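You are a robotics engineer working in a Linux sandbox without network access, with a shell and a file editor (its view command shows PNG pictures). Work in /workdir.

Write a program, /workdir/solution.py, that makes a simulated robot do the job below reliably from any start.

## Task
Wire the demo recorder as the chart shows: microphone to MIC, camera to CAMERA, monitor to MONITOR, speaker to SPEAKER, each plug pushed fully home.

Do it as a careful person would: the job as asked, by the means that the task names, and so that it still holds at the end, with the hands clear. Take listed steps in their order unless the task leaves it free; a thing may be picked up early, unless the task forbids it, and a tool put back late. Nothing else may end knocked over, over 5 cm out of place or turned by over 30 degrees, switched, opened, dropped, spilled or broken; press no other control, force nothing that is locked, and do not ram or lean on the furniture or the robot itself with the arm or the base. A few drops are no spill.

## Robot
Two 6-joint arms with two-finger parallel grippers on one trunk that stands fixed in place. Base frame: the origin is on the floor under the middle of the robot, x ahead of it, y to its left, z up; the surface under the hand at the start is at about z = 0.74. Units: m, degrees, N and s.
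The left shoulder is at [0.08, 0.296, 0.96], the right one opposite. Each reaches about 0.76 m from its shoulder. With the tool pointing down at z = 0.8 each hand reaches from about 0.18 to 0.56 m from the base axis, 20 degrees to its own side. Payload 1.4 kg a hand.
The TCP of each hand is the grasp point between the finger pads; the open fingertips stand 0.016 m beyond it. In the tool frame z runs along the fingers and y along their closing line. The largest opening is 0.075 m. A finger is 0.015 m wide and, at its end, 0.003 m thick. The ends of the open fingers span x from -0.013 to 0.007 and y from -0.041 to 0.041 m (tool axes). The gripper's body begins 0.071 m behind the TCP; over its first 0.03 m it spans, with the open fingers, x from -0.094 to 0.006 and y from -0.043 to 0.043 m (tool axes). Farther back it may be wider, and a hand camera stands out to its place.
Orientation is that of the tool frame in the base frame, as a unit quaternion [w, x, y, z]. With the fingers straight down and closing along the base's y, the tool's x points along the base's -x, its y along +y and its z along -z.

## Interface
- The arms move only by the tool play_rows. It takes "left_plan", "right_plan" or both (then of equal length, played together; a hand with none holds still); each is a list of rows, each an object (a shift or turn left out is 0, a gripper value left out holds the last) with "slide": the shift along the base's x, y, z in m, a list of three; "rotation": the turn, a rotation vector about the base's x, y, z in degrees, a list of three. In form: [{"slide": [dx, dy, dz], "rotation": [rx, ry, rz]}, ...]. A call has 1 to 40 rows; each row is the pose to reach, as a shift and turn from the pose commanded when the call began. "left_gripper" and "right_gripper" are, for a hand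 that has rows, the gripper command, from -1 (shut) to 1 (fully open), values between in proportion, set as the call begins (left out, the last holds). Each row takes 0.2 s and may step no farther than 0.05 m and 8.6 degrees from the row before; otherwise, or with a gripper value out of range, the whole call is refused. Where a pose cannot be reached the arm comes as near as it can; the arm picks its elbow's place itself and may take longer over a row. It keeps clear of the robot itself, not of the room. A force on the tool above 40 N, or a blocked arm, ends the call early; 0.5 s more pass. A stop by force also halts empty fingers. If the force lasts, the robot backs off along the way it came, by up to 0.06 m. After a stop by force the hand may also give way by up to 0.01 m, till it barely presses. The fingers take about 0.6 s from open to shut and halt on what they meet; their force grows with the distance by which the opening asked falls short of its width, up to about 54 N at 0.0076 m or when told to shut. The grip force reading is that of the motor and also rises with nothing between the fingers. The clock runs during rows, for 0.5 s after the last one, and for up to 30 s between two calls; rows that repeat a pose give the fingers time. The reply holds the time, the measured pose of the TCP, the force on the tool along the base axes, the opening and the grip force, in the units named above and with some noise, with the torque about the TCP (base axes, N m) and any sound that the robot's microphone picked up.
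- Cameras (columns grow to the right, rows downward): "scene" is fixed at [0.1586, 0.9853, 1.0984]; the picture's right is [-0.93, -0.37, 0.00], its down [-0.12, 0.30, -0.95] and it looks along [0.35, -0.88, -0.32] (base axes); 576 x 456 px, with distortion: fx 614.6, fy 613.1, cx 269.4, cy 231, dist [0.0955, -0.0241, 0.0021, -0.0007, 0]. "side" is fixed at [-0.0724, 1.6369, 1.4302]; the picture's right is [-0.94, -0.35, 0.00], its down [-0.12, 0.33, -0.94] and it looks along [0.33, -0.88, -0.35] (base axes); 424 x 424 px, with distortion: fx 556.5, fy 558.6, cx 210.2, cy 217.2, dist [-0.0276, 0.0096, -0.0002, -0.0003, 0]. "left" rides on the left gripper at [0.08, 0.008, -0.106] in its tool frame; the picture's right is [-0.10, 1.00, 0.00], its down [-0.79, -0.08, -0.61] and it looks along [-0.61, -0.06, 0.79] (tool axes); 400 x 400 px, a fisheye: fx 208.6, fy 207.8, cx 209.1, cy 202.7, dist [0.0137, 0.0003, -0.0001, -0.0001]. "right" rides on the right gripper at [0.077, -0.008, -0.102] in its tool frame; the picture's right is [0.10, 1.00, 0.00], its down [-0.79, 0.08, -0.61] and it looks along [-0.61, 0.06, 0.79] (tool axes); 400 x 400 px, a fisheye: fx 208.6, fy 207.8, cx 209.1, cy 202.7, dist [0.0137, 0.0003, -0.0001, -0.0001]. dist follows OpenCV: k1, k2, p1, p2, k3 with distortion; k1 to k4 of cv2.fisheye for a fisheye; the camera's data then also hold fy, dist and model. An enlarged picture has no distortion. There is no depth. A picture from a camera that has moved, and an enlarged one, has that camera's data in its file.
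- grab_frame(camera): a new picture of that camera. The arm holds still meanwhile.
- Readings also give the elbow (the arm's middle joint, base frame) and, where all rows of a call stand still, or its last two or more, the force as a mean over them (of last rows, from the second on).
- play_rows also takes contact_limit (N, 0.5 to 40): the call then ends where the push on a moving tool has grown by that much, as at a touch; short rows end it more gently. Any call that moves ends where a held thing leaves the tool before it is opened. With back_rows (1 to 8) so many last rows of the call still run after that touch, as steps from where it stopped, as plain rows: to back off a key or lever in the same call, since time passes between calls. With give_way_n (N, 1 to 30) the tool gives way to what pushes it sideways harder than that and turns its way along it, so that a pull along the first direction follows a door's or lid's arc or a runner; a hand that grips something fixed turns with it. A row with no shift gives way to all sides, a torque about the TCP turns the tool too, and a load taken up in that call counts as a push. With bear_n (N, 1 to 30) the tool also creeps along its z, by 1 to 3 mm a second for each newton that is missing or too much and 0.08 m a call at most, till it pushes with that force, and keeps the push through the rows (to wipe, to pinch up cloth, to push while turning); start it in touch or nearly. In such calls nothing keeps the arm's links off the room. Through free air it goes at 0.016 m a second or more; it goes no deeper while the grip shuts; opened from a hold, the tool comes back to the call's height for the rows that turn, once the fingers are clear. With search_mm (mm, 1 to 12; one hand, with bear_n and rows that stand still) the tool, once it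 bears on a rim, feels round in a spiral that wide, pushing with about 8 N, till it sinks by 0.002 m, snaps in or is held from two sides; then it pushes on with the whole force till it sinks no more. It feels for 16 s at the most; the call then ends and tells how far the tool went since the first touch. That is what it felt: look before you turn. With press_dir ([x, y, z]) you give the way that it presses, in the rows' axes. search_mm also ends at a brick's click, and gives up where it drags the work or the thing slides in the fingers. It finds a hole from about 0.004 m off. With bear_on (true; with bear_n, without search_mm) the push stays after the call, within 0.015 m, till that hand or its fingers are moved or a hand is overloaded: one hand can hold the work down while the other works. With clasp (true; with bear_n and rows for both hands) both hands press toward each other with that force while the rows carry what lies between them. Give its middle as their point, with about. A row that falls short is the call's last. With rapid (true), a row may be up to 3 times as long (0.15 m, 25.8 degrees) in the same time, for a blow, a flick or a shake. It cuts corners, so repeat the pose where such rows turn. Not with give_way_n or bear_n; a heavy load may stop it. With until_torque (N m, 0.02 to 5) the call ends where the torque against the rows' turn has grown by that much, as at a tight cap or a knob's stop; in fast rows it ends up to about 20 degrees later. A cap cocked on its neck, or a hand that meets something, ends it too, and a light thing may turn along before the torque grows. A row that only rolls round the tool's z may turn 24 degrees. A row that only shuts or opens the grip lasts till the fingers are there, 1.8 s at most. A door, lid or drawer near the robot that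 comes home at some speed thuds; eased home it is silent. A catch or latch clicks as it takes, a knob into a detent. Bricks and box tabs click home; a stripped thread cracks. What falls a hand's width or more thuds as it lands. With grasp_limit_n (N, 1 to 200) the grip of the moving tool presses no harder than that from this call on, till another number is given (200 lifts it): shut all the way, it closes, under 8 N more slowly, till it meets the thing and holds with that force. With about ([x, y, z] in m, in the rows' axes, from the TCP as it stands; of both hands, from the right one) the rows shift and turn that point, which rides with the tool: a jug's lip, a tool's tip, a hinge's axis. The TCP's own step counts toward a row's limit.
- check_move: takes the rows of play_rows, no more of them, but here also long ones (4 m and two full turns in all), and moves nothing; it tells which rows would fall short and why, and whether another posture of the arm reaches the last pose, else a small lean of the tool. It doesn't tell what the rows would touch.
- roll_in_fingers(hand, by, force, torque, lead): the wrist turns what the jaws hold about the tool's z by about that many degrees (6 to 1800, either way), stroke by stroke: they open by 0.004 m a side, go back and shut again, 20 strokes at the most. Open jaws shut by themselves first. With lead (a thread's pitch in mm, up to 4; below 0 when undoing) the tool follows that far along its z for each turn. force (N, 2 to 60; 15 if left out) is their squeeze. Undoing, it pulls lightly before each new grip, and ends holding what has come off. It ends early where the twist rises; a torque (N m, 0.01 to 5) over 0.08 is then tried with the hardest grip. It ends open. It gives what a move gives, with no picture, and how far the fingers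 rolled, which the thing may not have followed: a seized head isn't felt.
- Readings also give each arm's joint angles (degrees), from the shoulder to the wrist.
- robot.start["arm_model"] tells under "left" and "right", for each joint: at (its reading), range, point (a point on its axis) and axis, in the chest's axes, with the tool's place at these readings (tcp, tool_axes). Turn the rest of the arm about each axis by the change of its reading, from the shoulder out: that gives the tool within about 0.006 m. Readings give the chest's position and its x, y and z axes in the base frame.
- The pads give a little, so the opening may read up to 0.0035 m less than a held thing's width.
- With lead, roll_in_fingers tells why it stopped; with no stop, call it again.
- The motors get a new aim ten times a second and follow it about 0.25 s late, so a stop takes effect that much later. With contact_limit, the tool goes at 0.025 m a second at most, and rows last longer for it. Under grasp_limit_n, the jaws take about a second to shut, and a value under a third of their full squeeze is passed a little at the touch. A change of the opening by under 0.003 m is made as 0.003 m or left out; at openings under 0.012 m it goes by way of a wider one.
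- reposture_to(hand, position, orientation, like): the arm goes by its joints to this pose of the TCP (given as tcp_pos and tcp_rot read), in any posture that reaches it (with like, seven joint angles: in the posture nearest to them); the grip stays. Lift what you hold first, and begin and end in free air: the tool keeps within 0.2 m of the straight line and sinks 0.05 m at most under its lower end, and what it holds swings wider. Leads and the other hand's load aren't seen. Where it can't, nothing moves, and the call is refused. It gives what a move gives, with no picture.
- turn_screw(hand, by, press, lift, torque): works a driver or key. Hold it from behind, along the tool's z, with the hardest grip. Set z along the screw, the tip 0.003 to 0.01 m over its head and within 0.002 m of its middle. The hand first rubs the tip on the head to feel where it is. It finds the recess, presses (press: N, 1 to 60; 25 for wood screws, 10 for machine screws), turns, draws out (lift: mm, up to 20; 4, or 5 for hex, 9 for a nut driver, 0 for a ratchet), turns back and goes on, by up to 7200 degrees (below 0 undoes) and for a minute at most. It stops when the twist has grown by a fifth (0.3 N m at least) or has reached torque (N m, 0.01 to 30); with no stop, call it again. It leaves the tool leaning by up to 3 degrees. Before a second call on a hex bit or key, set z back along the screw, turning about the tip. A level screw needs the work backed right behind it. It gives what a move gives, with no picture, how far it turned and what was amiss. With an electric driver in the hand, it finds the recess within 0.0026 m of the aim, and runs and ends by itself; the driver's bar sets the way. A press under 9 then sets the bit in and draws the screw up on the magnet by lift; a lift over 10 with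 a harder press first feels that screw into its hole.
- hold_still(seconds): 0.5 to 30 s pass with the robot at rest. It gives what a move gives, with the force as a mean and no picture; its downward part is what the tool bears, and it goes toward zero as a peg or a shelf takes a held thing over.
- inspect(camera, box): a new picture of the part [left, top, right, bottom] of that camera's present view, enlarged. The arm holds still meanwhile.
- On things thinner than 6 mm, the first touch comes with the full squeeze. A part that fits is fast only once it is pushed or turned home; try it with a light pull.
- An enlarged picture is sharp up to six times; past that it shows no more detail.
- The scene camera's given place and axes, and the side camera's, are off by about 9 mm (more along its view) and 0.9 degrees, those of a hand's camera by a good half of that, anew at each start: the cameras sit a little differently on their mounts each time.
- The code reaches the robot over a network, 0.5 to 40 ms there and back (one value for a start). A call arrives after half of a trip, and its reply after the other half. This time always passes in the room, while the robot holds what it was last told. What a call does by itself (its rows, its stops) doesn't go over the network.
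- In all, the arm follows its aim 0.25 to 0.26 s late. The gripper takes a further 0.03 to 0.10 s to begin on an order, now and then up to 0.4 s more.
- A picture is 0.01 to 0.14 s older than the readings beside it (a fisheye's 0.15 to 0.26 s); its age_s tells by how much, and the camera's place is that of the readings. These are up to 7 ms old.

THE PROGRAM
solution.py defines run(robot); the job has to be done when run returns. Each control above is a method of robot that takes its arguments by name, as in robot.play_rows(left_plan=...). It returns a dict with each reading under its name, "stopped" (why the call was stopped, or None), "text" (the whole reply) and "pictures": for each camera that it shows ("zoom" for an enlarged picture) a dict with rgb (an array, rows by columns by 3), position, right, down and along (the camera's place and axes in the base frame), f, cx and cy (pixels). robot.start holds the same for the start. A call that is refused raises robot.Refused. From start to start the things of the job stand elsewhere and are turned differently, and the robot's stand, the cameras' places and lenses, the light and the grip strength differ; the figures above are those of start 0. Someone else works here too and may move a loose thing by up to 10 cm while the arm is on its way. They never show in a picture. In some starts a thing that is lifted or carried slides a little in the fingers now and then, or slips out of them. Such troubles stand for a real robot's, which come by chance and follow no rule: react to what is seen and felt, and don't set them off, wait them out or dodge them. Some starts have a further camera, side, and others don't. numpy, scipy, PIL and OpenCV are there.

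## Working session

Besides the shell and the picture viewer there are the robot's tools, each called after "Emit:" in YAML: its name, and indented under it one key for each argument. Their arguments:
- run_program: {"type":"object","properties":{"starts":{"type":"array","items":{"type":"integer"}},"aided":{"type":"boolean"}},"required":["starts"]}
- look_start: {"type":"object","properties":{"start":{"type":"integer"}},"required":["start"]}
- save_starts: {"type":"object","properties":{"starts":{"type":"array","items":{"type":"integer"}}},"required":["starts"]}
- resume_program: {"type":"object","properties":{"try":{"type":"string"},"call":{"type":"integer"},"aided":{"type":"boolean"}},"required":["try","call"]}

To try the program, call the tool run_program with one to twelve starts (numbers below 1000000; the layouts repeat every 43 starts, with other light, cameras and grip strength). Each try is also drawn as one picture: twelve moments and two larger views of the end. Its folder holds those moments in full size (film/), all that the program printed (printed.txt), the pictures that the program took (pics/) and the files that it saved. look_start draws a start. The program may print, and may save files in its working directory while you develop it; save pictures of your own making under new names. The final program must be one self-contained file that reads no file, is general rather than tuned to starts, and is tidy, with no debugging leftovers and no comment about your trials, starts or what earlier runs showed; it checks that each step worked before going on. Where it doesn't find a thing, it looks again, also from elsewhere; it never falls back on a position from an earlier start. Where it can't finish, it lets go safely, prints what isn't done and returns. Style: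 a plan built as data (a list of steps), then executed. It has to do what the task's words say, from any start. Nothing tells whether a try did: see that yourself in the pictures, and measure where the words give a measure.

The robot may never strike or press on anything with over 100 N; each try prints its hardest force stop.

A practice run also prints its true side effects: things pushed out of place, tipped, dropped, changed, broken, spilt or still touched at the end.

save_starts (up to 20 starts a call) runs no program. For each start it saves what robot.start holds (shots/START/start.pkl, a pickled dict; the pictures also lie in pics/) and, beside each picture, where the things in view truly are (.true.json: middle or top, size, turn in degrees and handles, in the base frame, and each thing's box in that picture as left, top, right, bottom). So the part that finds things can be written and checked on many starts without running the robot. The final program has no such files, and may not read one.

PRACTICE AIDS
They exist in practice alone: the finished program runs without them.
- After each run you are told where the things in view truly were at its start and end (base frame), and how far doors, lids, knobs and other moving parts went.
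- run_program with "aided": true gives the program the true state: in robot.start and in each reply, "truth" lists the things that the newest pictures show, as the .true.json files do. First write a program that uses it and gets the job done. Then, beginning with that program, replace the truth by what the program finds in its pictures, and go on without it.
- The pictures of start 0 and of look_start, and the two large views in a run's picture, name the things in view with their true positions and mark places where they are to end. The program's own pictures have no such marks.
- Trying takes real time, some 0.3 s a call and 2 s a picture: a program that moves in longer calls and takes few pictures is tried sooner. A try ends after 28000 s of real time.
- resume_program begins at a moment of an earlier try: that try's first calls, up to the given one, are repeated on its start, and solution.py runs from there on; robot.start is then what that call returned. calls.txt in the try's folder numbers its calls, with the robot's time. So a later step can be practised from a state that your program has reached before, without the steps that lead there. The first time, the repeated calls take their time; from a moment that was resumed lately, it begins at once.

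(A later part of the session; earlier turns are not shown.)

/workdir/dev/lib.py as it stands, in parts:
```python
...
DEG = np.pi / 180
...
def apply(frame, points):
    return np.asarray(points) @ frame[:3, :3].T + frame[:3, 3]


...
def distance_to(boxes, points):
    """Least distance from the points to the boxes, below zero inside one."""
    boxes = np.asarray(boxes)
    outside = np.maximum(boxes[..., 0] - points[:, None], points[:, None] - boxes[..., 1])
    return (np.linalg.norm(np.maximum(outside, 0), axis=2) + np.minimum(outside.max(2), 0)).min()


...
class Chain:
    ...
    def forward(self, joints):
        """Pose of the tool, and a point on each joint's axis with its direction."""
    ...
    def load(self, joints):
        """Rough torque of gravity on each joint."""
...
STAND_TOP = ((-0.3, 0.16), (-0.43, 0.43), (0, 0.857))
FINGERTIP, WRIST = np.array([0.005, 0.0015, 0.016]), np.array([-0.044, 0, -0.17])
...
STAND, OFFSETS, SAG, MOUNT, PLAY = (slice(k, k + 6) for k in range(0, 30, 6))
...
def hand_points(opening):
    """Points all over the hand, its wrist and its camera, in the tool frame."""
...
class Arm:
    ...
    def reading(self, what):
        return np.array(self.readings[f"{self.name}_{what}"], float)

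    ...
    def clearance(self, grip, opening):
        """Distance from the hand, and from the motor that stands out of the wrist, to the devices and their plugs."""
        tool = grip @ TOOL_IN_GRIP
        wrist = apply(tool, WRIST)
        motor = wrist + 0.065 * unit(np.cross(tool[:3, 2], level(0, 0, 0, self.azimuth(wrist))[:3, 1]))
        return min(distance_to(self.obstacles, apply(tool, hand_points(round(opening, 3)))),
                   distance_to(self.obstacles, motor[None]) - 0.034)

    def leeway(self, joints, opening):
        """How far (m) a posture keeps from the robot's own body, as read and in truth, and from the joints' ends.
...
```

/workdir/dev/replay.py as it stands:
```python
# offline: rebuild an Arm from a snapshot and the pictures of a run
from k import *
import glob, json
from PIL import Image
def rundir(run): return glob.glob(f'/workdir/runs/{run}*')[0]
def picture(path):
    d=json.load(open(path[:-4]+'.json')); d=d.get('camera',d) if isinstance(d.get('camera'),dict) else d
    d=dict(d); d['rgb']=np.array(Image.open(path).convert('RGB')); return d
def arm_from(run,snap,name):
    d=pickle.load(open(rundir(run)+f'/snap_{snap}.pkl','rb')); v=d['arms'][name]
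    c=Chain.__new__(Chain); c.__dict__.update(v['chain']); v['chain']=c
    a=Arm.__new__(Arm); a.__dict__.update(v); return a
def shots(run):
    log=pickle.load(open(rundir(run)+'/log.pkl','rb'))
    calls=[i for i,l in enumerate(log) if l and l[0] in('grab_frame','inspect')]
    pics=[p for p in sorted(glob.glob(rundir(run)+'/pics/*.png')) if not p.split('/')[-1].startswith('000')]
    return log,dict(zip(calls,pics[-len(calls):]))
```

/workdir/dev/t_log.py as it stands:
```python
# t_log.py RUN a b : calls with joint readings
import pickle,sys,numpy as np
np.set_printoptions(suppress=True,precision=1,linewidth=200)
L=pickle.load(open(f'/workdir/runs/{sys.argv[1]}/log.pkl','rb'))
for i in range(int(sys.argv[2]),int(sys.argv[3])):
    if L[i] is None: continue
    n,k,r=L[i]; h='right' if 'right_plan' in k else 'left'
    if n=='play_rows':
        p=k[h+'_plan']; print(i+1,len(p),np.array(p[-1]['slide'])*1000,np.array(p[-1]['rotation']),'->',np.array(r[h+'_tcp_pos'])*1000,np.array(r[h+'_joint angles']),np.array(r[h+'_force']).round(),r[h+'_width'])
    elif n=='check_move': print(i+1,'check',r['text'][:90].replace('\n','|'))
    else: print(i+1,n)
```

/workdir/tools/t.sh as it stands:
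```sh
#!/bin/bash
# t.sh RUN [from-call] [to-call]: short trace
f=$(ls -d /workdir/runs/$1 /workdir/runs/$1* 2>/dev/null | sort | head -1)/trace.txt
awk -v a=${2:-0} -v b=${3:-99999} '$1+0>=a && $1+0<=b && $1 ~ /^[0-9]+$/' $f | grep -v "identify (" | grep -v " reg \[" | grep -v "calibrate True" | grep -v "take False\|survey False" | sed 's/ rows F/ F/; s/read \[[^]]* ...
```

View /workdir/out/m1.png

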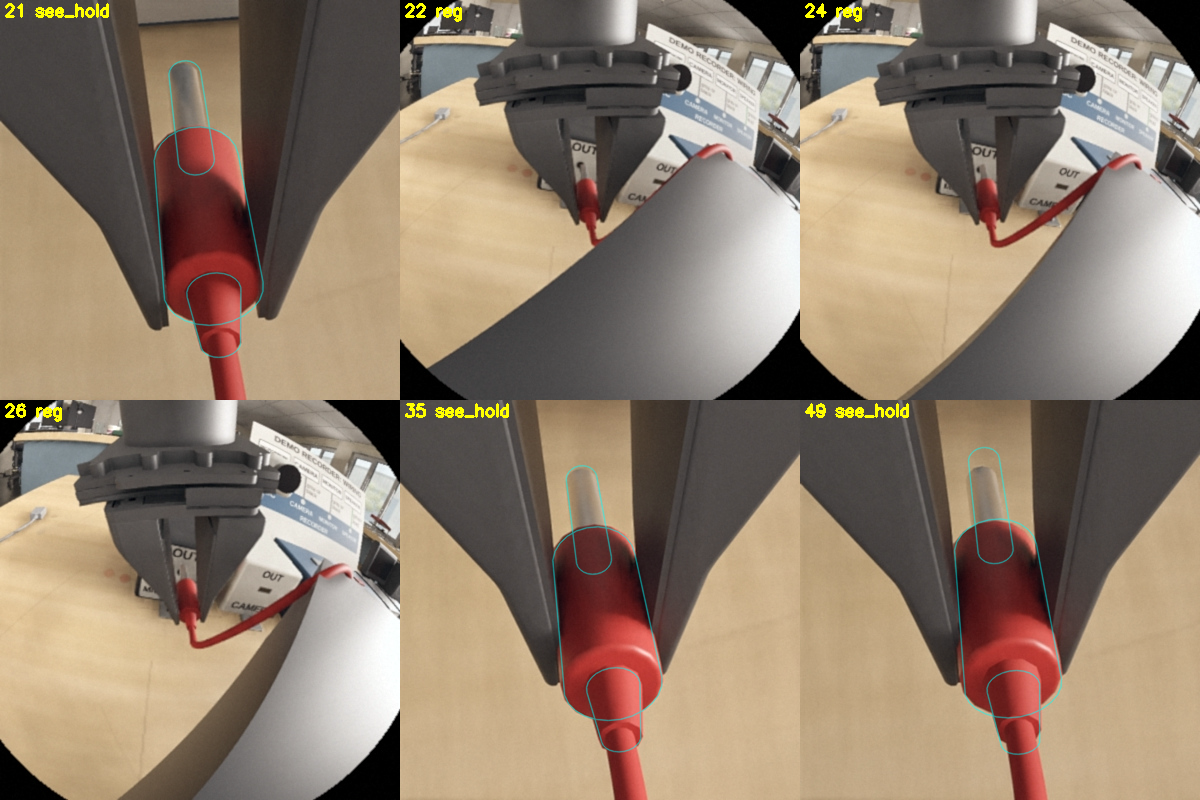

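```bash
cd /workdir; W=150 tools/t.sh 044_start15 | grep -v "fit#\|spot#" | awk '!/press_home \(|enter \(/ || ++n%3==0' | head -120
```

```text
 0 rows ['(380.0 300.0 740.0 | 48.0 0.0 0.0)', '(375.0 315.0 740.0 | 36.0 0.0 0.0)', '(385.0 285.0 740.0 | 60.0 0.0 0.0)', '(390.0 270.0 740.0 | 72.0 
 16 reg#0 find_devices True [-29.9 -46.4 3.2 -2.5 0.4 3.1]
 22 tips True [ 2.1 -3.3 -17.9 -0.1 0.2 0.1]
 35 calibrated left row (377.8 358.8 740.0 | 44.9 0.0 0.0)
 35 plan of 11
 35 == step fetch_red
 62 plug (-98.0 311.3 6.8 | -176.7 1.7 -0.7)
 75 took at (-98.0 311.3 3.5 | -3.7 32.0 0.0) w 14.0
 93 laid out (-83.5 5.9 64.4 | -111.7 23.8 0.1)
 98 plug (-91.4 3.9 7.4 | 59.4 2.2 0.1)
 98 FETCHED fetch_red
 98 == step microphone
 101 plug (-91.4 3.8 7.4 | 59.4 2.0 -0.1)
 104 use Hold(pitch=-23, pinch=0.003, short=0.01, roll=-18) room 19.6
 110 took at (-92.4 2.0 4.5 | 59.4 23.0 0.0) w 13.9
 112 hold (0.5 0.0 3.8 | -0.1 -23.2 0.1)
 138 touch (0.5 253.9 48.7 | 0.4 0.7 -0.6) F 4 f [-6. -6. 0.] w 13.9 from [-4.2 -0.8 -0.3]
 139 hold (-0.1 0.1 4.1 | -0.1 -22.9 0.2)
 152 touch (9.5 255.3 40.8 | -0.4 -1.6 0.1) F 4 f [-2. -5. -1.] w 13.9 from [-1.4 -0.3 0.9]
 158 press_home (15.6 255.6 41.0 | -0.2 -0.5 0.4) F 7 f [-6. -8. 0.] w 13.9
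 164 press_home (15.9 255.5 40.5 | 0.9 0.9 -0.0) F 15 f [-14. -15. 1.] w 13.9
 177 in socket (-28.8 254.5 40.0 | 1.0 -0.4 0.0)
 183 in socket (-29.6 254.5 40.3 | 1.1 0.5 0.2)
 188 use Hold(pitch=-20, pinch=0.013, short=0, roll=-18) room 14.7
 198 push_again (16.8 254.8 40.0 | 0.2 -0.5 -0.2) 
 202 press_home (18.3 254.8 39.7 | 0.3 0.3 -0.4) F 7 f [-7. -6. -4.] w 13.9
 208 press_home (19.6 254.8 39.7 | -0.2 0.3 0.4) F 15 f [-12. -12. -5.] w 13.7
 214 press_home (21.1 254.8 39.6 | -0.3 0.4 0.3) F 20 f [-15. -19. 2.] w 13.7
 215 [play_rows] heard: snap
 229 in socket (-15.5 255.3 40.0 | -0.3 -0.8 -0.1)
 229 DONE microphone
 229 == step MIC
 248 plug (-136.4 31.8 7.6 | -96.2 1.4 -0.0)
 250 use Hold(pitch=-12, pinch=0.007, short=0, roll=18) room 17.9
 261 took at (-135.8 37.7 5.5 | -103.2 12.0 0.0) w 13.9
 264 hold (5.1 -0.1 3.3 | -0.3 -13.0 -0.0)
 277 touch (-0.2 84.3 48.6 | -0.3 1.0 0.1) F 4 f [-8. -5. 2.] w 13.9 from [-2.8 0.8 -0.4]
 278 hold (5.4 -0.1 3.2 | -0.3 -13.0 -0.2)
 291 touch (7.9 84.0 41.2 | 0.1 -1.0 -0.0) F 4 f [-5. -2. -2.] w 13.9 from [-2.1 -0.3 -0.8]
 293 press_home (11.5 83.9 40.4 | -0.1 -0.5 0.1) F 4 f [-6. -5. 0.] w 13.9
 299 press_home (16.9 84.2 40.7 | 0.2 0.5 0.3) F 4 f [-8. -5. 3.] w 13.9
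 305 press_home (19.7 83.9 40.5 | 0.0 0.1 0.1) F 15 f [ -5. -11. -2.] w 13.9
 306 [play_rows] heard: snap
 311 press_home (29.7 83.8 40.7 | -0.2 -0.6 0.2) F 15 f [-16. -14. 2.] w 13.9
 318 in socket (-15.2 84.4 40.1 | 0.0 -1.1 -0.2)
 318 DONE MIC
 318 == step fetch_grey
 346 plug (-123.2 391.4 5.5 | -173.2 -0.1 -0.2)
 357 took at (-123.2 391.4 4.4 | 6.8 24.0 0.0) w 20.2
 374 laid out (-85.9 7.2 64.2 | -112.2 23.6 -0.7)
 379 plug (-82.7 4.7 5.6 | 73.4 3.4 0.2)
 379 FETCHED fetch_grey
 379 == step camera
 382 plug (-82.7 4.8 5.5 | 73.4 3.4 0.3)
 386 use Hold(pitch=-15, pinch=0.009, short=0, roll=0) room 9.0
 396 took at (-85.0 -2.8 5.2 | 59.4 15.0 0.0) w 20.2
 398 hold (8.8 -0.1 4.5 | 0.6 -16.6 -0.3)
 414 touch (2.7 165.9 50.3 | -0.1 0.1 0.1) F 4 f [-5. -7. 0.] w 20.2 from [-5.4 0.5 -1.9]
 415 hold (5.8 0.0 5.6 | 0.4 -15.8 -0.3)
 428 touch (1.7 165.4 40.2 | -0.2 0.4 0.2) F 4 f [-5. -5. -0.] w 20.2 from [-4. 0.6 -2.1]
 434 press_home (2.9 165.4 40.1 | -0.0 0.3 -0.4) F 7 f [-10. -8. 3.] w 20.2
 440 press_home (3.8 165.7 40.1 | 0.2 0.4 0.1) F 18 f [-15. -15. -1.] w 20.2
 441 [play_rows] stopped in row 7 (left hand): the arm was blocked; 
 441 !! carry_out/connect/insert/press_home/push  stopped in row 7 (left hand): the arm was blocked; 
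 443 [play_rows] stopped in row 9 (left hand): the arm was blocked; 
 443 !! carry_out/connect/insert/press_home/push  stopped in row 9 (left hand): the arm was blocked; 
 445 [play_rows] stopped in row 9 (left hand): the arm was blocked; 
 445 !! carry_out/connect/insert/press_home/push  stopped in row 9 (left hand): the arm was blocked; 
 446 press_home (4.8 165.9 40.3 | 0.5 0.9 -0.3) 
 447 [play_rows] stopped in row 9 (left hand): the arm was blocked; 
 447 !! carry_out/connect/insert/press_home/push  stopped in row 9 (left hand): the arm was blocked; 
 449 [play_rows] stopped in row 8 (left hand): the arm was blocked; 
 449 !! carry_out/connect/insert/press_home/push  stopped in row 8 (left hand): the arm was blocked; 
 451 [play_rows] stopped in row 9 (left hand): the arm was blocked; 
 451 !! carry_out/connect/insert/press_home/push  stopped in row 9 (left hand): the arm was blocked; 
 452 press_home (4.7 166.1 40.7 | 0.1 1.3 -0.3) 
 468 in socket (-25.1 166.0 40.3 | 0.6 -0.8 -0.1)
 478 in socket (-25.0 165.8 40.3 | 0.6 -1.0 -0.0)
 481 use Hold(pitch=-17, pinch=0.011, short=0, roll=0) room 13.2
 491 push_again (1.3 166.4 39.2 | 0.1 -0.1 0.0) 
 497 press_home (1.1 166.3 39.7 | 0.1 0.5 -0.1) F 11 f [-5. -6. -7.] w 20.2
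 502 [play_rows] stopped in row 14 (left hand): the arm was blocked; 
 502 !! carry_out/connect/push_again/press_home/push  stopped in row 14 (left hand): the arm was blocked; 
 503 press_home (3.2 166.2 40.0 | -0.1 0.4 0.1) 
 504 [play_rows] heard: snap | stopped in row 9 (left hand): the arm was blocked; 
 504 !! carry_out/connect/push_again/press_home/push  stopped in row 9 (left hand): the arm was blocked; 
 506 [play_rows] stopped in row 8 (left hand): the arm was blocked; 
 506 !! carry_out/connect/push_again/press_home/push  stopped in row 8 (left hand): the arm was blocked; 
 528 in socket (-15.0 166.2 40.4 | 0.3 -4.2 -0.4)
 528 DONE camera
 528 == step CAMERA
 532 plug (-158.8 -51.6 5.9 | -87.4 0.1 1.5)
 533 use Hold(pitch=0, pinch=0.007, short=0, roll=0) room 36.3
 539 LAG connect/take/travel/drive [ 0.3 2.1 0.2 -5.2 -1. -0.1] [ 2.3 -1.8 22.9]
 542 !! carry_out/connect/take/go the way is not free
 542 recover w 37.0
 544 [play_rows] left hand out of reach, approached as far as the arm can: row 1 (row 1: the arm would meet the robot's body; short by 0.006 m and 2.0
 547 LAG carry_out/recover/go/drive [ 0.4 -0.7 -2.3 5. 2.2 -0. ] [ 0.3 -0.7 -2.9]
 549 LAG survey/look_down/travel/drive [-2.8 2.1 -1.5 2.7 -3.2 -1.8] [-3. 0.5 -0.4]
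 552 plug (-159.0 -51.3 5.8 | -87.4 -0.5 0.5)
 553 use Hold(pitch=0, pinch=0.007, short=0, roll=0) room 37.1
 558 LAG connect/take/travel/drive [ 1.4 -3. 1.1 1.9 2.9 1.3] [0.1 0.4 3.6]
 563 [play_rows] stopped in row 1 (left hand): the force on the tool passed its limit at 48 N (the readings are from after the stop); 
 563 !! carry_out/connect/take the fingers closed on more than the plug
 563 recover w 27.6
 568 LAG carry_out/recover/go/drive [ 1.2 2.2 0.7 -3. 0.1 1.4] [-0.6 -1.1 -3.2]
 570 LAG survey/look_down/travel/drive [-2.8 0.3 0.8 -2.6 -3.9 -2.1] [-4. 1.5 -0.6]
 573 plug (-157.3 -50.3 5.9 | -86.5 -0.4 0.8)
 574 use Hold(pitch=0, pinch=0.007, short=0, roll=0) room 36.9
 584 took at (-157.7 -44.3 10.9 | -86.5 24.0 -0.0) w 20.0
 588 laid (-110.8 -66.8 65.9 | -49.2 23.7 1.7)
 592 plug (-111.1 -66.6 5.6 | -64.7 0.1 0.5)
 593 use Hold(pitch=0, pinch=0.007, short=0, roll=0) room 36.9
 598 LAG connect/take/travel/drive [ 0.9 -1.1 -0.4 1.9 2.6 1.1] [1. 1.3 3.5]
 605 took at (-113.6 -61.1 6.4 | -64.7 0.0 0.0) w 20.0
 607 LAG insert/carry/travel/drive [-1.6 1.3 0.5 -1.8 -2.2 -1.5] [ 0.3 -0.8 2.1]
 608 hold (9.9 0.1 -0.7 | -0.2 -2.8 0.3)
 618 touch (1.4 27.0 48.2 | -0.1 0.2 -0.1) F 4 f [-7. -5. 2.] w 20.0 from [-1.7 0.7 -0. ]
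 619 hold (8.6 0.1 -0.2 | -0.3 -2.6 0.3)
 629 touch (2.5 28.0 41.2 | -0.4 0.1 0.2) F 4 f [-9. -7. 6.] w 20.0 from [-2.4 1.7 -0.7]
```

```bash
cd /workdir; W=170 tools/t.sh 044_start15 630 930 | grep -v "fit#\|spot#" | awk '!/press_home \(|enter \(/ || ++n%4==0' | head -70; cd dev;  OMP_NUM_THREADS=1 python3 t_log.py 044_start15 532 566 | grep -v "check\|inspect\|grab" | cut -c1-170
```

```text
 636 [play_rows] heard: snap
 637 press_home (8.9 28.1 40.6 | -0.4 -0.0 0.0) F 15 f [-16. -14. 10.] w 20.0
 646 in socket (-14.9 28.2 39.9 | 0.5 0.7 0.4)
 646 DONE CAMERA
 646 == step fetch_black
 667 LAG find_devices/park/travel/drive [ 3. -0.6 0.4 -1.8 4.9 2.3] [-0.4 -5.1 -1.8]
 669 reg#128 find_devices True [21.4 -5.9 -2.2 -3.3 0.4 1.2]
 687 tips True [ 1.8 2.5 1.4 0.1 -0.3 0.1]
 689 calibrated right row (360.6 361.9 740.0 | 43.7 0.0 0.0)
 696 plug (-110.4 -445.3 5.4 | -170.0 0.3 1.9)
 704 took at (-110.4 -445.3 6.4 | 10.0 0.0 0.0) w 20.0
 713 !! carry_out/fetch/lay_out/lay_down/go the way is not free
 713 recover w 44.9
 716 !! carry_out/recover/go the way is not free
 724 plug (-156.6 -152.6 4.7 | 103.3 1.1 1.0)
 724 FETCHED fetch_black
 724 == step MONITOR
 729 plug (-156.3 -151.9 5.9 | 104.7 -0.1 -5.0)
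 730 use Hold(pitch=0, pinch=0.007, short=0, roll=0) room 76.4
 731 LAG turn_round/take/travel/drive [ 1.3 0.7 -1.6 2.2 2.1 1.1] [1. 0.8 2.2]
 736 took at (-156.3 -151.9 4.4 | -75.3 24.0 0.0) w 20.2
 737 LAG carry_out/connect/turn_round/drive [ 1.5 -1.6 2.9 -2.8 2.6 1.6] [0.5 0.7 2.1]
 740 laid (-102.5 -63.6 70.4 | -132.1 21.4 -5.3)
 741 LAG survey/look_down/travel/drive [-3. 1.7 -2. 2.2 -4.1 -2.5] [-0.8 0. -3. ]
 744 plug (-101.5 -65.2 5.4 | 60.2 -0.4 -0.3)
 745 use Hold(pitch=0, pinch=0.007, short=0, roll=0) room 76.8
 750 LAG connect/take/travel/drive [-1.6 -3. 3. -3.6 -3.5 -2. ] [0.7 0.1 1.3]
 757 LAG connect/take/go/drive [-0.1 -1.1 1.3 -1.3 -2.3 -0.2] [ 0.1 -0.9 -2.1]
 757 took at (-104.5 -70.4 6.4 | 39.2 0.0 0.0) w 20.2
 759 LAG insert/carry/travel/drive [ 0.1 3.1 -3.3 3.7 0.1 0.5] [-0.1 -0.7 2.7]
 760 hold (6.0 -0.1 -3.0 | 0.0 0.1 0.1)
 767 touch (5.9 -29.9 51.0 | 0.1 -0.5 -0.6) F 4 f [-6. -3. 3.] w 20.0 from [-4.2 0.2 -0.3]
 768 hold (0.3 0.2 -0.5 | -0.4 0.4 0.1)
 775 touch (0.4 -27.8 46.5 | -0.5 0.5 0.3) F 4 f [-8. -4. 2.] w 20.0 from [-1.6 0.2 0.1]
 776 hold (0.0 0.2 -0.4 | -0.5 0.5 0.0)
 783 touch (2.4 -27.8 41.1 | -0.7 -0.2 0.4) F 4 f [-8. -4. 3.] w 20.0 from [-3.4 2.7 -0.2]
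 789 press_home (4.8 -27.6 41.0 | -0.2 0.1 0.3) F 7 f [-13. -7. 7.] w 20.0
 790 [play_rows] heard: snap
 800 in socket (-16.3 -27.5 39.8 | -0.3 0.7 -0.6)
 800 DONE MONITOR
 800 == step monitor
 805 plug (-184.2 -179.0 5.7 | -116.8 0.7 2.8)
 806 use Hold(pitch=0, pinch=0.007, short=0, roll=0) room 149.0
 807 LAG connect/take/travel/drive [ 2.6 -0.9 0.2 0.3 5.2 1.8] [0.3 1.1 2.5]
 812 LAG connect/take/go/drive [ 0.5 0.9 -0.7 0.1 3.1 0.5] [ 0.1 -0.5 -3.5]
 812 took at (-181.5 -173.7 6.4 | -116.8 0.0 0.0) w 19.7
 813 LAG insert/carry/travel/drive [-1.8 0.2 -0. -0.2 -3.1 -1.5] [-0.4 0. 0.5]
 814 hold (8.8 0.3 -2.6 | -0.2 -2.2 1.4)
 821 touch (4.1 -164.9 51.5 | -0.2 0.1 -0.4) F 4 f [-8. -1. 1.] w 19.7 from [-2. -1.2 1.6]
 822 hold (4.9 0.5 -1.1 | -0.6 -2.5 2.5)
 829 touch (0.7 -166.9 39.9 | -0.6 0.1 0.3) F 4 f [-9. -3. 2.] w 19.7 from [-3. 1.4 0.8]
 839 touch (2.5 -166.0 40.9 | 0.0 0.3 0.1) F 4 f [-8. -2. 1.] w 19.7 from [-3.7 1. -0.1]
 841 press_home (2.5 -165.8 40.9 | -0.2 0.1 0.3) F 4 f [-11. -1. 2.] w 19.7
 848 !! carry_out/connect/insert/press_home the plug stood on the socket's rim
 851 hold (7.6 0.7 -2.4 | -0.2 -1.7 1.9)
 858 touch (3.4 -166.1 50.6 | -0.5 -0.1 0.1) F 4 f [-9. -2. 2.] w 19.7 from [-4. 0.3 1.5]
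 859 hold (4.4 0.9 -1.0 | -0.2 -1.5 1.8)
 866 touch (2.3 -165.1 40.7 | -0.5 -0.0 -0.0) F 4 f [-10. -2. 3.] w 19.7 from [-2.9 0.1 -0.6]
 868 press_home (2.3 -164.8 40.7 | -0.3 0.3 0.2) F 4 f [-9. -2. 2.] w 19.7
 875 !! carry_out/connect/insert/press_home the plug stood on the socket's rim
 878 hold (6.6 0.7 -1.9 | 0.5 -0.5 2.1)
 885 touch (2.2 -165.9 51.3 | -0.3 -0.0 0.2) F 4 f [-9. -1. 0.] w 19.7 from [-1.9 -0.5 1.8]
 886 hold (4.6 0.7 -1.0 | 0.8 -0.5 2.4)
 893 touch (2.1 -165.1 41.1 | -0.3 0.2 0.1) F 4 f [-7. -2. 2.] w 20.0 from [-1.6 -1.3 1.3]
 895 press_home (2.2 -165.1 41.2 | -0.4 0.1 -0.0) F 4 f [-9. -2. 2.] w 20.0
 902 !! carry_out/connect/insert/press_home the plug stood on the socket's rim
 902 recover w 20.0
 914 plug (-92.7 -161.1 5.6 | -19.1 -1.7 0.3)
 915 use Hold(pitch=0, pinch=0.007, short=0, roll=0) room 149.0
 921 took at (-98.4 -159.2 6.4 | -19.1 0.0 0.0) w 21.6
533 4 [0. 0. 0.] [0. 0. 0.] -> [346.4 233.  851.9] [  7.3  20.3   0.  111.   52.4  91.6  52.2] [-3.  1.  0.] 0.037
539 25 [-75.8 -25.7 -71.8] [ -5.9 -32.5 -85.7] -> [268.7 212.9 786.2] [ 19.6   0.    0.  155.9   2.4  80.8 -19.6] [ 2. -2. 23.] 0.037
544 3 [-5.6  6.9  2.5] [1.7 1.7 0.2] -> [268.8 213.3 786.1] [ 19.6   0.    0.  155.8   2.4  80.9 -19.6] [ 3. -2. 19.] 0.037
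545 4 [0. 0. 0.] [0. 0. 0.] -> [268.8 213.4 786.1] [ 19.6   0.    0.  155.8   2.4  80.9 -19.6] [ 3. -2. 19.] 0.037
547 6 [ 5.   0.3 37.4] [-0.3 -0.7  0.5] -> [270.  208.  811.4] [ 19.1  -7.2   0.  154.6   8.8  78.6 -19.8] [ 0. -1. -3.] 0.037
549 24 [35.1 -1.9 35.3] [ 3.  27.  85.5] -> [307.4 204.6 852.6] [ 15.3   9.7   0.  123.8  45.9  93.8  59.3] [-3.  0. -0.] 0.037
550 4 [0. 0. 0.] [0. 0. 0.] -> [307.7 204.8 852.7] [ 15.2   9.7   0.  123.8  45.8  93.8  59.3] [-3.  0. -0.] 0.075
553 4 [0. 0. 0.] [0. 0. 0.] -> [308.  204.6 852.7] [ 15.2   9.7   0.  123.7  45.8  93.8  59.4] [-2.  0. -0.] 0.037
558 25 [-26.5  -5.3 -77.8] [ -4.6 -31.1 -85.8] -> [287.3 200.  779.1] [ 17.3   4.    0.  157.6  -9.2  75.1 -21.1] [0. 0. 4.] 0.037
562 8 [ -8.2   5.  -32.5] [2.6 0.4 0.7] -> [272.2 202.7 751.2] [ 18.8  11.3   0.  160.7 -17.7  76.7 -20. ] [-12.   5.  32.] 0.0365
563 4 [0. 0. 0.] [0. 0. 0.] -> [278.2 206.5 752.1] [ 18.5  11.1   0.  160.8 -18.8  78.2 -20.1] [-5. -1.  8.] 0.0276
565 3 [4.1 1.4 5.3] [-0.3 -0.4 -0.1] -> [276.6 209.6 753.3] [ 17.9  10.5   0.  160.7 -17.4  78.  -20.5] [-0. -2. -3.] 0.0211
566 4 [0. 0. 0.] [0. 0. 0.] -> [276.5 209.8 753.7] [ 17.9  10.4   0.  160.5 -16.9  78.  -20.6] [ 0. -1. -3.] 0.0371
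```

View /workdir/runs/044_start15/film.png

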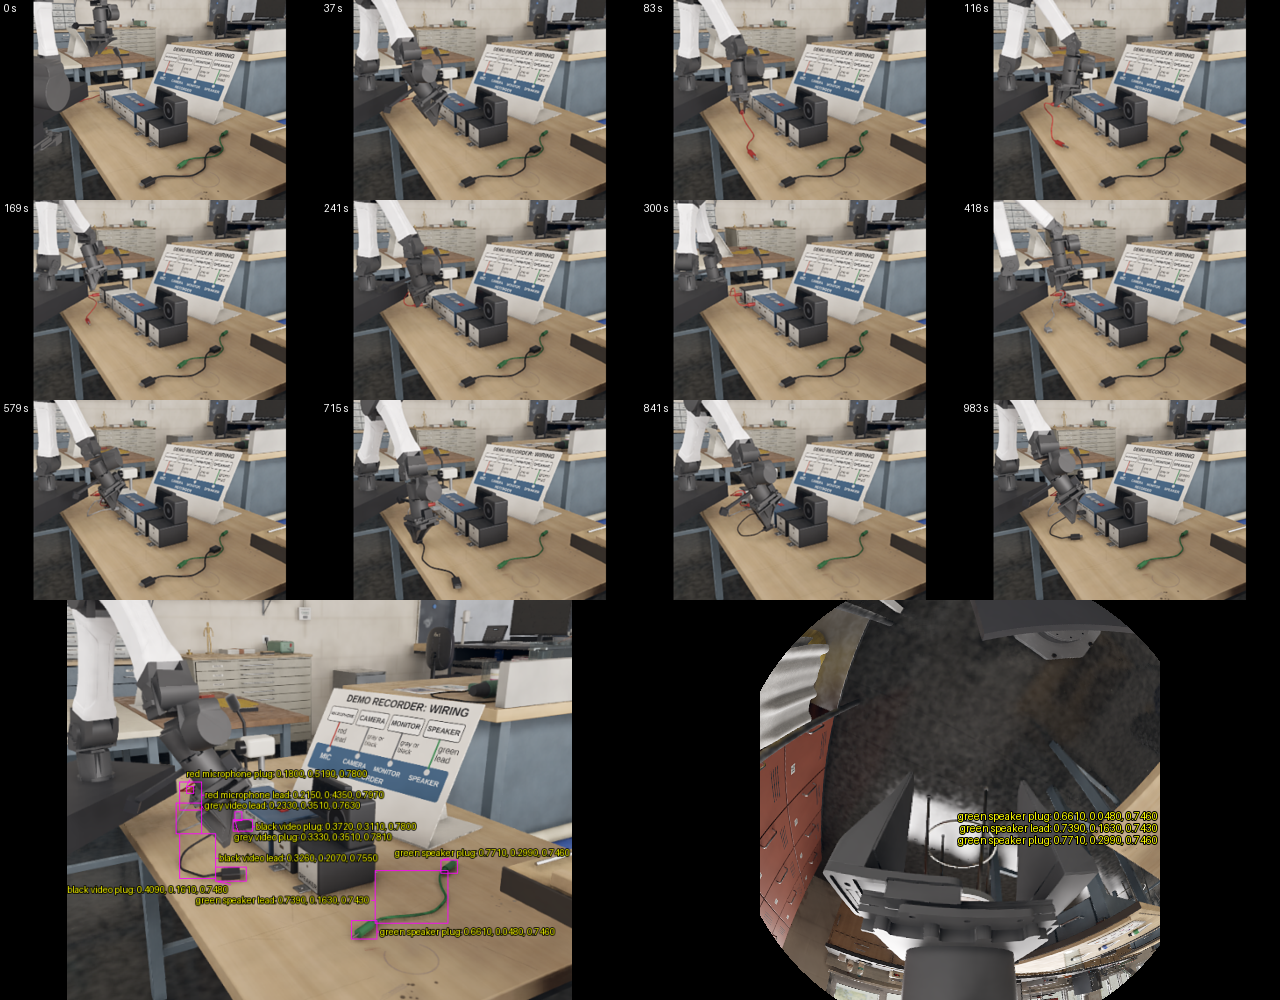

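```bash
cd /workdir/dev; cat > t_at.py <<'EOF'
# t_at.py RUN SNAP ARM calls... : leeway parts at logged calls
from replay import *
run,snap,name=sys.argv[1:4]
arm=arm_from(run,snap,name); log,pics=shots(run)
def S(T): 
    h,d,r=Rotation.from_matrix(T[:3,:3]).as_euler('ZYX',degrees=True); return '(%d %d %d|%d %d %d)'%(*np.round(T[:3,3]*1000),round(h),round(-d),round(r))
print('offsets',(arm.state[OFFSETS]/DEG).round(1),'stand',(arm.state[STAND]*[1e3,1e3,1e3,57,57,57]).round(1),'sag',(arm.state[SAG]/DEG).round(2),'mount',(arm.state[MOUNT][:3]*1e3).round(1))
for call in map(int,sys.argv[4:]):
    for i in range(call):
        if log[i] and log[i][0]=='play_rows': arm.readings.update(log[i][2])
    joints=arm.joints; arm.carried=None
    tool,true,sag=(arm.chain.forward(joints+o)[0] for o in (0,arm.state[OFFSETS],arm.state[OFFSETS]+arm.state[SAG]*arm.chain.load(joints)))
    hand,camera=hand_points(round(arm.opening,3)),apply(arm.camera,[(0,0,-0.02)])
    print(call,S(arm.grip),(joints/DEG).round(),'lee %.0f clear %.0f'%(1e3*arm.leeway(joints,arm.opening),1e3*arm.clearance(arm.grip,arm.opening)),arm.reading('force'))
    for f in (tool,true,sag):
        print('    hand %.0f all %.0f cam %.0f'%(1e3*distance_to([STAND_TOP],apply(f,hand[hand[:,0]<0.05])),1e3*distance_to([STAND_TOP],apply(f,hand)),1e3*distance_to([STAND_TOP],apply(f,camera))-16),'lens',(apply(f,arm.camera[:3,3])*1e3).round(),'wrist',(apply(f,WRIST)*1e3).round())
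    print('    axes pts',(arm.chain.forward(joints)[1]*1e3).round().tolist())
EOF
OMP_NUM_THREADS=1 python3 t_at.py 044_start15 CAMERA left 539 547 558 562 563
```

```text
offsets [-0.  -0.3  0.3 -2.2 -1.  -0.3] stand [ 10.1 -58.1  -1.3   0.2  -0.9   3.3] sag [ 0.    0.06 -0.    0.49  0.75  0.  ] mount [  2.3  -2.8 -17.4]
539 (-161 -30 38|-87 -6 0) [ 20.   0. 156.   2.  81. -20.] lee 2 clear 102 [ 2.3 -1.8 22.9]
    hand 50 all -8 cam 2 lens [190. 292. 850.] wrist [250. 233. 960.]
    hand 53 all -6 cam 8 lens [196. 289. 847.] wrist [251. 232. 961.]
    hand 52 all -7 cam 6 lens [195. 290. 847.] wrist [251. 232. 960.]
    axes pts [[60.0, 300.0, 919.0], [79.0, 293.0, 960.0], [79.0, 293.0, 1224.0], [225.0, 241.0, 1025.0], [285.0, 219.0, 971.0], [261.0, 222.0, 924.0]]
547 (-164 -35 64|-87 -4 -1) [ 19.  -7. 155.   9.  79. -20.] lee 12 clear 111 [ 0.3 -0.7 -2.9]
    hand 54 all -2 cam 12 lens [191. 291. 869.] wrist [248. 236. 983.]
    hand 58 all 1 cam 14 lens [197. 288. 867.] wrist [249. 236. 984.]
    hand 57 all -0 cam 14 lens [196. 288. 867.] wrist [249. 236. 984.]
    axes pts [[60.0, 300.0, 919.0], [79.0, 294.0, 960.0], [48.0, 304.0, 1222.0], [220.0, 244.0, 1048.0], [283.0, 223.0, 996.0], [260.0, 224.0, 948.0]]
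558 (-158 -53 33|-88 1 -2) [ 17.   4. 158.  -9.  75. -21.] lee 18 clear 87 [0.1 0.4 3.6]
    hand 58 all 2 cam 18 lens [207. 287. 827.] wrist [256. 239. 947.]
    hand 62 all 8 cam 24 lens [213. 285. 826.] wrist [257. 239. 949.]
    hand 61 all 6 cam 23 lens [211. 285. 826.] wrist [257. 239. 948.]
    axes pts [[60.0, 300.0, 919.0], [79.0, 294.0, 960.0], [97.0, 289.0, 1223.0], [225.0, 248.0, 1010.0], [291.0, 227.0, 962.0], [270.0, 225.0, 914.0]]
562 (-166 -41 5|-88 -1 -2) [ 19.  11. 161. -18.  77. -20.] lee 5 clear 94 [-11.7   5.1  32. ]
    hand 45 all -12 cam 5 lens [193. 289. 804.] wrist [246. 238. 921.]
    hand 49 all -6 cam 10 lens [199. 286. 803.] wrist [247. 237. 923.]
    hand 48 all -8 cam 9 lens [197. 286. 802.] wrist [247. 237. 922.]
    axes pts [[60.0, 300.0, 919.0], [79.0, 294.0, 960.0], [128.0, 277.0, 1219.0], [217.0, 247.0, 985.0], [281.0, 225.0, 935.0], [259.0, 224.0, 887.0]]
563 (-159 -42 6|-87 -1 0) [ 19.  11. 161. -19.  78. -20.] lee 7 clear 90 [-5.2 -1.1  7.9]
    hand 49 all -8 cam 7 lens [196. 290. 804.] wrist [247. 238. 922.]
    hand 53 all -3 cam 13 lens [202. 288. 803.] wrist [248. 238. 924.]
    hand 51 all -4 cam 12 lens [200. 288. 802.] wrist [247. 238. 923.]
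    axes pts [[60.0, 300.0, 919.0], [79.0, 294.0, 960.0], [128.0, 277.0, 1219.0], [216.0, 248.0, 985.0], [281.0, 226.0, 937.0], [261.0, 225.0, 888.0]]
```

```bash
cd /workdir; cat runs/04[134]_start*/trace.txt | grep -h "out of reach, appr" | sed 's/^ *[0-9]* *//' | cut -c1-330 | awk 'NR%5==1' | head -8; grep -h "passed its limit\|was blocked" runs/044_start15/trace.txt | grep play_rows | sed 's/^ *[0-9]* *//' | sort -u | cut -c1-300 | tail -3; cd dev; OMP_NUM_THREADS=1 python3 t_log.py 044_start15 704 720 | cut -c1-170; OMP_NUM_THREADS=1 python3 t_at.py 044_start15 MONITOR right 713 | head -2; sed -n 60,152p ../src/b_panels.py
```

```text
[play_rows] left hand out of reach, approached as far as the arm can: row 8 (row 8: the arm would meet the robot's body; short by 0.008 m and 3.0 degrees) | the left forearm leant on something, up to 9 N
[play_rows] left hand out of reach, approached as far as the arm can: row 10 (row 10: the arm would meet the robot's body; short by 0.022 m and 1.0 degrees)
[play_rows] left hand out of reach, approached as far as the arm can: row 10 (row 10: the arm would meet the robot's body; short by 0.019 m and 1.0 degrees)
[play_rows] left hand out of reach, approached as far as the arm can: row 10 (row 10: the arm would meet the robot's body; short by 0.02 m and 1.0 degrees)
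[play_rows] left hand out of reach, approached as far as the arm can: row 10 (row 10: the arm would meet the robot's body; short by 0.022 m and 1.0 degrees)
[play_rows] left hand out of reach, approached as far as the arm can: row 10 (row 10: the arm would meet the robot's body; short by 0.021 m and 1.0 degrees)
[play_rows] left hand out of reach, approached as far as the arm can: row 10 (row 10: the arm would meet the robot's body; short by 0.022 m and 1.0 degrees)
[play_rows] left hand out of reach, approached as far as the arm can: row 10 (row 10: the arm would meet the robot's body; short by 0.023 m and 1.0 degrees)
[play_rows] stopped in row 7 (left hand): the arm was blocked; the commanded pose is now the measured one
[play_rows] stopped in row 8 (left hand): the arm was blocked; the commanded pose is now the measured one
[play_rows] stopped in row 9 (left hand): the arm was blocked; the commanded pose is now the measured one
705 check every row is in reach
706 check every row is in reach
707 check every row is in reach
708 40 [ 14.7  90.4 257.7] [ 62.   15.5 -77.1] -> [ 620.2   35.4 1057.6] [29.3 42.3  0.  53.3 25.  98.2 76.6] [ 3.  2. -1.] 0.02
709 40 [-255.    99.9 -290.9] [-33.6  49.6  15.4] -> [367.6 135.2 799.1] [52.  73.4  0.  28.6 75.5 96.3 85.6] [-5. -8.  1.] 0.02
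710 1 [0. 0. 0.] [0. 0. 0.] -> [366.4 134.4 799.1] [52.  73.5  0.  28.4 76.  96.2 85.6] [-4. -7.  0.] 0.02
711 check every row is in reach
712 7 [ -2.   -2.1 -41.6] [-0.3  0.2  0.1] -> [361.6 134.4 772.2] [52.4 74.1  0.  33.3 71.1 96.  85.3] [5. 5. 7.] 0.02
713 4 [0. 0. 0.] [0. 0. 0.] -> [362.5 135.4 763.6] [52.4 74.6  0.  34.3 69.4 96.  85.3] [-2. -2.  1.] 0.0449
714 grab_frame
715 3 [ 4.8  3.7 17. ] [ 0.8 -1.2 -0.4] -> [364.  135.8 767.2] [52.3 74.4  0.  33.8 69.8 96.1 85.3] [-3. -5. -0.] 0.0449
716 4 [0. 0. 0.] [0. 0. 0.] -> [364.1 136.  767.3] [52.3 74.4  0.  33.8 69.7 96.1 85.3] [-2. -4. -0.] 0.0449
717 check every row is in reach
718 check every row is in reach
719 check every row is in reach
720 check every row is in reach
offsets [-0.  -0.8  1.   1.5  0.8 -2.4] stand [ 24.6  19.3 -10.8   0.3  -1.5   0.4] sag [ 0.    0.07  0.06  0.57 -0.02  0.  ] mount [1.4 2.6 1.5]
713 (-148 -156 5|-75 -24 -1) [52. 75. 34. 69. 96. 85.] lee 25 clear 77 [-1.7 -2.5  0.9]
    wide, high = int(width / 2 / step), int(height / 2 / step)
    rows, columns = np.mgrid[-high:high + 1, -wide:wide + 1] * step / INK_STEP
    return -cv2.remap(soft, np.float32(columns + column - first), np.float32(rows + row), cv2.INTER_LINEAR)


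def match_marks(view, radius, hidden):
    """For each landmark in view: its place, the pixel's size there, and a map of how well it fits nearby."""
    grey = view.rgb.mean(2)
    for index, (y, z, _, _) in enumerate(MARKS):
        point = np.array([0, y, z])
        if view.frame[0, 3] > -0.02 or not view.sees(point, 6):
            continue
        pixels = view.project(point + [[0, 0, 0], [0, 0.001, 0], [0, 0, 0.001]])
        grain = 0.001 / np.linalg.norm(pixels[1:] - pixels[0], axis=1)
        if grain.max() > 0.0035 or hidden[int(pixels[0, 1]), int(pixels[0, 0])]:
            continue
        step = INK_STEP if grain.min() < 0.0004 and radius < 0.005 else 0.0005
        wanted = mark_picture(index, step, *np.maximum(1, np.round(0.8 * grain / INK_STEP)))
        high, wide = np.array(wanted.shape) // 2 + int(radius / step)
        down, right = np.mgrid[-high:high + 1, -wide:wide + 1] * step
        seen = view.sample(point - np.dstack([0 * down, right, down]), grey)
        yield point, grain.min(), step, cv2.matchTemplate(seen, wanted, cv2.TM_CCOEFF_NORMED)


def best_shift(scores, step):
    """Height and place (as a shift on the panel) of a score map's peak; no height if it lies on the rim."""
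    row, column = np.unravel_index(scores.argmax(), scores.shape)
    middle = len(scores) // 2
    if max(abs(row - middle), abs(column - middle)) == middle:
        return 0, np.zeros(3)
    fine = [(a - c) / (2 * (a - 2 * b + c) - 1e-9)
            for a, b, c in (scores[row, column - 1:column + 2], scores[row - 1:row + 2, column])]
    return scores[row, column], -step * np.array([0, column - middle + fine[0], row - middle + fine[1]])


def sight_marks(view, radius, hidden):
    found = []
    for point, grain, step, scores in match_marks(view, radius, hidden):
        score, shift = best_shift(scores, step)
        if score > 0.74:
            local = view.local(point + shift)
            found.append(Sighting(point, unit(local), np.hypot(0.00012, 0.17 * grain) / np.linalg.norm(local)))
    return found


def common_shift(view, radius, hidden):
    """The shift on the panel that most landmarks agree on, with the strength of that agreement."""
    votes = np.zeros((2 * int(radius / 0.0005) + 1,) * 2, np.float32)
    for point, _, step, scores in match_marks(view, radius, hidden):
        aside = abs(point[1] - view.frame[1, 3])
        slack = 2 * int((0.001 + 0.05 * aside) / step) + 1
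        votes += cv2.dilate(np.clip(scores - 0.45, 0, 1) ** 2, np.ones((slack, slack))) / (1 + (aside / 0.15) ** 2)
    return best_shift(cv2.GaussianBlur(votes, (0, 0), 1.5), 0.0005)


def sighting_errors(camera, sightings):
    points, rays, spreads = (np.array(part) for part in zip(*sightings))
    return (unit(apply(inverse(camera), points)) - rays) / spreads[:, None]


def guess_rows(views):
    """Likely poses of the row frame in the base frame, best first, from the recorder's blue top and red key."""
    step, half = 0.005, 36
    x, y = np.mgrid[-0.15:0.85:step, -0.8:0.8:step]
    plane = np.dstack([x, y, np.full_like(x, BENCH_HEIGHT + 0.069)])
    layers = []
    for view in views:
        red, green, blue = np.log(cv2.GaussianBlur(view.rgb, (0, 0), 0.8) + 12).transpose(2, 0, 1)
        shown = view.sees(plane)
        layers.append([shown * view.sample(plane, np.float32(np.clip(tint, 0, 1)))
                       for tint in ((blue - red - 0.15) / 0.25, (red - np.maximum(green, blue) - 0.45) / 0.3)])
    offsets = np.dstack(np.mgrid[-half:half + 1, -half:half + 1] * step)
    guesses = []
    for heading in range(-75, 76, 3):
        ahead, aside = (offsets @ level(0, 0, 0, heading)[:2, :2] - (0.055, 0)).transpose(2, 0, 1)
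        top = (abs(ahead) < 0.055) & (abs(aside) < 0.115)
        rim = (abs(ahead) < 0.085) & (abs(aside) < 0.15) & ~top
        key = np.uint8((abs(ahead) < 0.015) & (abs(aside + 0.06) < 0.015))
        shape = np.float32(top / top.sum() - rim / rim.sum())
        score = sum(cv2.dilate(np.float32(np.maximum(0, cv2.filter2D(np.float32(blue), -1, shape))
                                          * (1 + cv2.dilate(np.float32(red), key).clip(0))), np.ones((3, 3)))
                    for blue, red in layers)
        score = cv2.GaussianBlur(score, (0, 0), 1.5)
        facing = x * np.cos(heading * DEG) + y * np.sin(heading * DEG)
        score *= (facing > 0.3) & (np.hypot(x, y) < 0.62)
        best = np.unravel_index(score.argmax(), score.shape)
        guesses.append((score[best], x[best], y[best], heading))
    rows = []
    for score, *place, heading in sorted(guesses, reverse=True):
        row = level(*place, BENCH_HEIGHT, heading)
        if score > 0.15 and all(np.linalg.norm(gap(row, other) * [1, 1, 1, 0, 0, 0.2]) > 0.04 for other in rows):
            rows.append(row)
    return rows[:4]
```

```bash
cd /workdir/dev; OMP_NUM_THREADS=1 python3 t_rep.py 044_start39 microphone 95 146 | tail -4 | cut -c1-260; OMP_NUM_THREADS=1 python3 t_rep.py 044_start15 microphone 98 218 | awk 'NR>3 && NR%3==0' | cut -c1-290;
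```

```text
139 158_left.png (-71.9 253.8 46.7 | -6.2 19.0 -18.9) False (-71.9 253.8 46.7 | -6.2 19.0 -18.9) [('180/14', '4.0')]
143 162_left.png (-63.2 253.3 46.7 | -6.1 19.1 -19.1) False (-63.2 253.3 46.7 | -6.1 19.1 -19.1) [('166/58', '4.5'), ('180/14', '4.8'), ('166/40', '4.9')]
145 164_left.png (-54.4 252.1 45.6 | -6.1 19.3 -19.6) False (-54.4 252.1 45.6 | -6.1 19.3 -19.6) [('166/58', '10.8'), ('180/14', '11.6'), ('166/40', '10.8')]
146 165_left.png (-54.4 252.1 45.6 | -6.1 19.3 -19.6) False (-54.4 252.1 45.6 | -6.1 19.3 -19.6) [('166/58', '10.8'), ('180/14', '11.6'), ('166/40', '10.9')]
146 165_left.png (-64.1 253.9 37.5 | -7.5 21.6 -19.6) True (-64.1 255.2 37.2 | -7.5 21.6 -19.6) [('166/58', '0.8'), ('180/14', '0.2'), ('152/14', '0.4'), ('255/40', '1.0'), ('166/40', '0.3')]
154 174_left.png (-36.1 254.0 37.3 | -7.4 21.7 -19.9) True (-36.6 253.7 37.1 | -7.4 21.7 -20.0) [('276/14', '0.8'), ('166/58', '0.3'), ('180/14', '0.2'), ('152/14', '0.3'), ('166/40', '0.8')]
160 180_left.png (-31.0 253.5 37.8 | -6.5 22.4 -19.4) True (-31.4 253.4 37.6 | -6.5 22.5 -19.5) [('276/14', '0.8'), ('166/58', '0.2'), ('180/14', '0.4'), ('152/14', '0.3'), ('166/40', '0.8')]
166 187_left.png (-29.9 254.6 37.3 | -6.9 22.1 -19.3) True (-30.5 253.9 37.4 | -6.9 22.1 -19.6) [('276/14', '3.2'), ('166/58', '0.7'), ('180/14', '0.9'), ('152/14', '0.3'), ('166/40', '1.2')]
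191 214_left.png (-44.5 253.9 68.5 | -6.1 19.5 -19.0) True (-44.7 253.7 68.5 | -6.2 19.5 -18.8) [('255/58', '0.3'), ('276/14', '0.6'), ('166/58', '0.1'), ('180/14', '0.3'), ('152/14', '0.5'), ('41/58', '0.4'), ('16/58', '0.7'), ('-15/58', '0.4'), ('166/40', '0.7'), ('-28/40', '0.3')]
200 223_left.png (-41.2 254.7 40.2 | -6.4 19.2 -19.3) True (-41.8 254.4 40.2 | -6.4 19.3 -19.5) [('276/14', '1.6'), ('166/58', '0.2'), ('180/14', '0.5'), ('152/14', '0.9'), ('166/40', '0.8')]
206 230_left.png (-39.4 255.7 39.9 | -6.3 19.3 -18.7) True (-40.0 255.0 39.9 | -6.3 19.4 -19.0) [('276/14', '3.0'), ('166/58', '0.4'), ('180/14', '0.8'), ('152/14', '0.5'), ('166/40', '1.0')]
212 237_left.png (-37.1 255.5 39.5 | -6.4 19.3 -18.7) True (-37.7 255.1 39.4 | -6.4 19.4 -18.8) [('276/14', '1.5'), ('166/58', '0.5'), ('180/14', '0.6'), ('152/14', '0.2'), ('166/40', '1.0')]
218 243_left.png (-26.3 255.3 38.8 | -6.5 18.5 -18.6) True (-27.1 255.0 38.7 | -6.5 18.6 -18.8) [('276/14', '2.0'), ('166/58', '0.4'), ('180/14', '0.6'), ('152/14', '0.6'), ('166/40', '0.8')]
```

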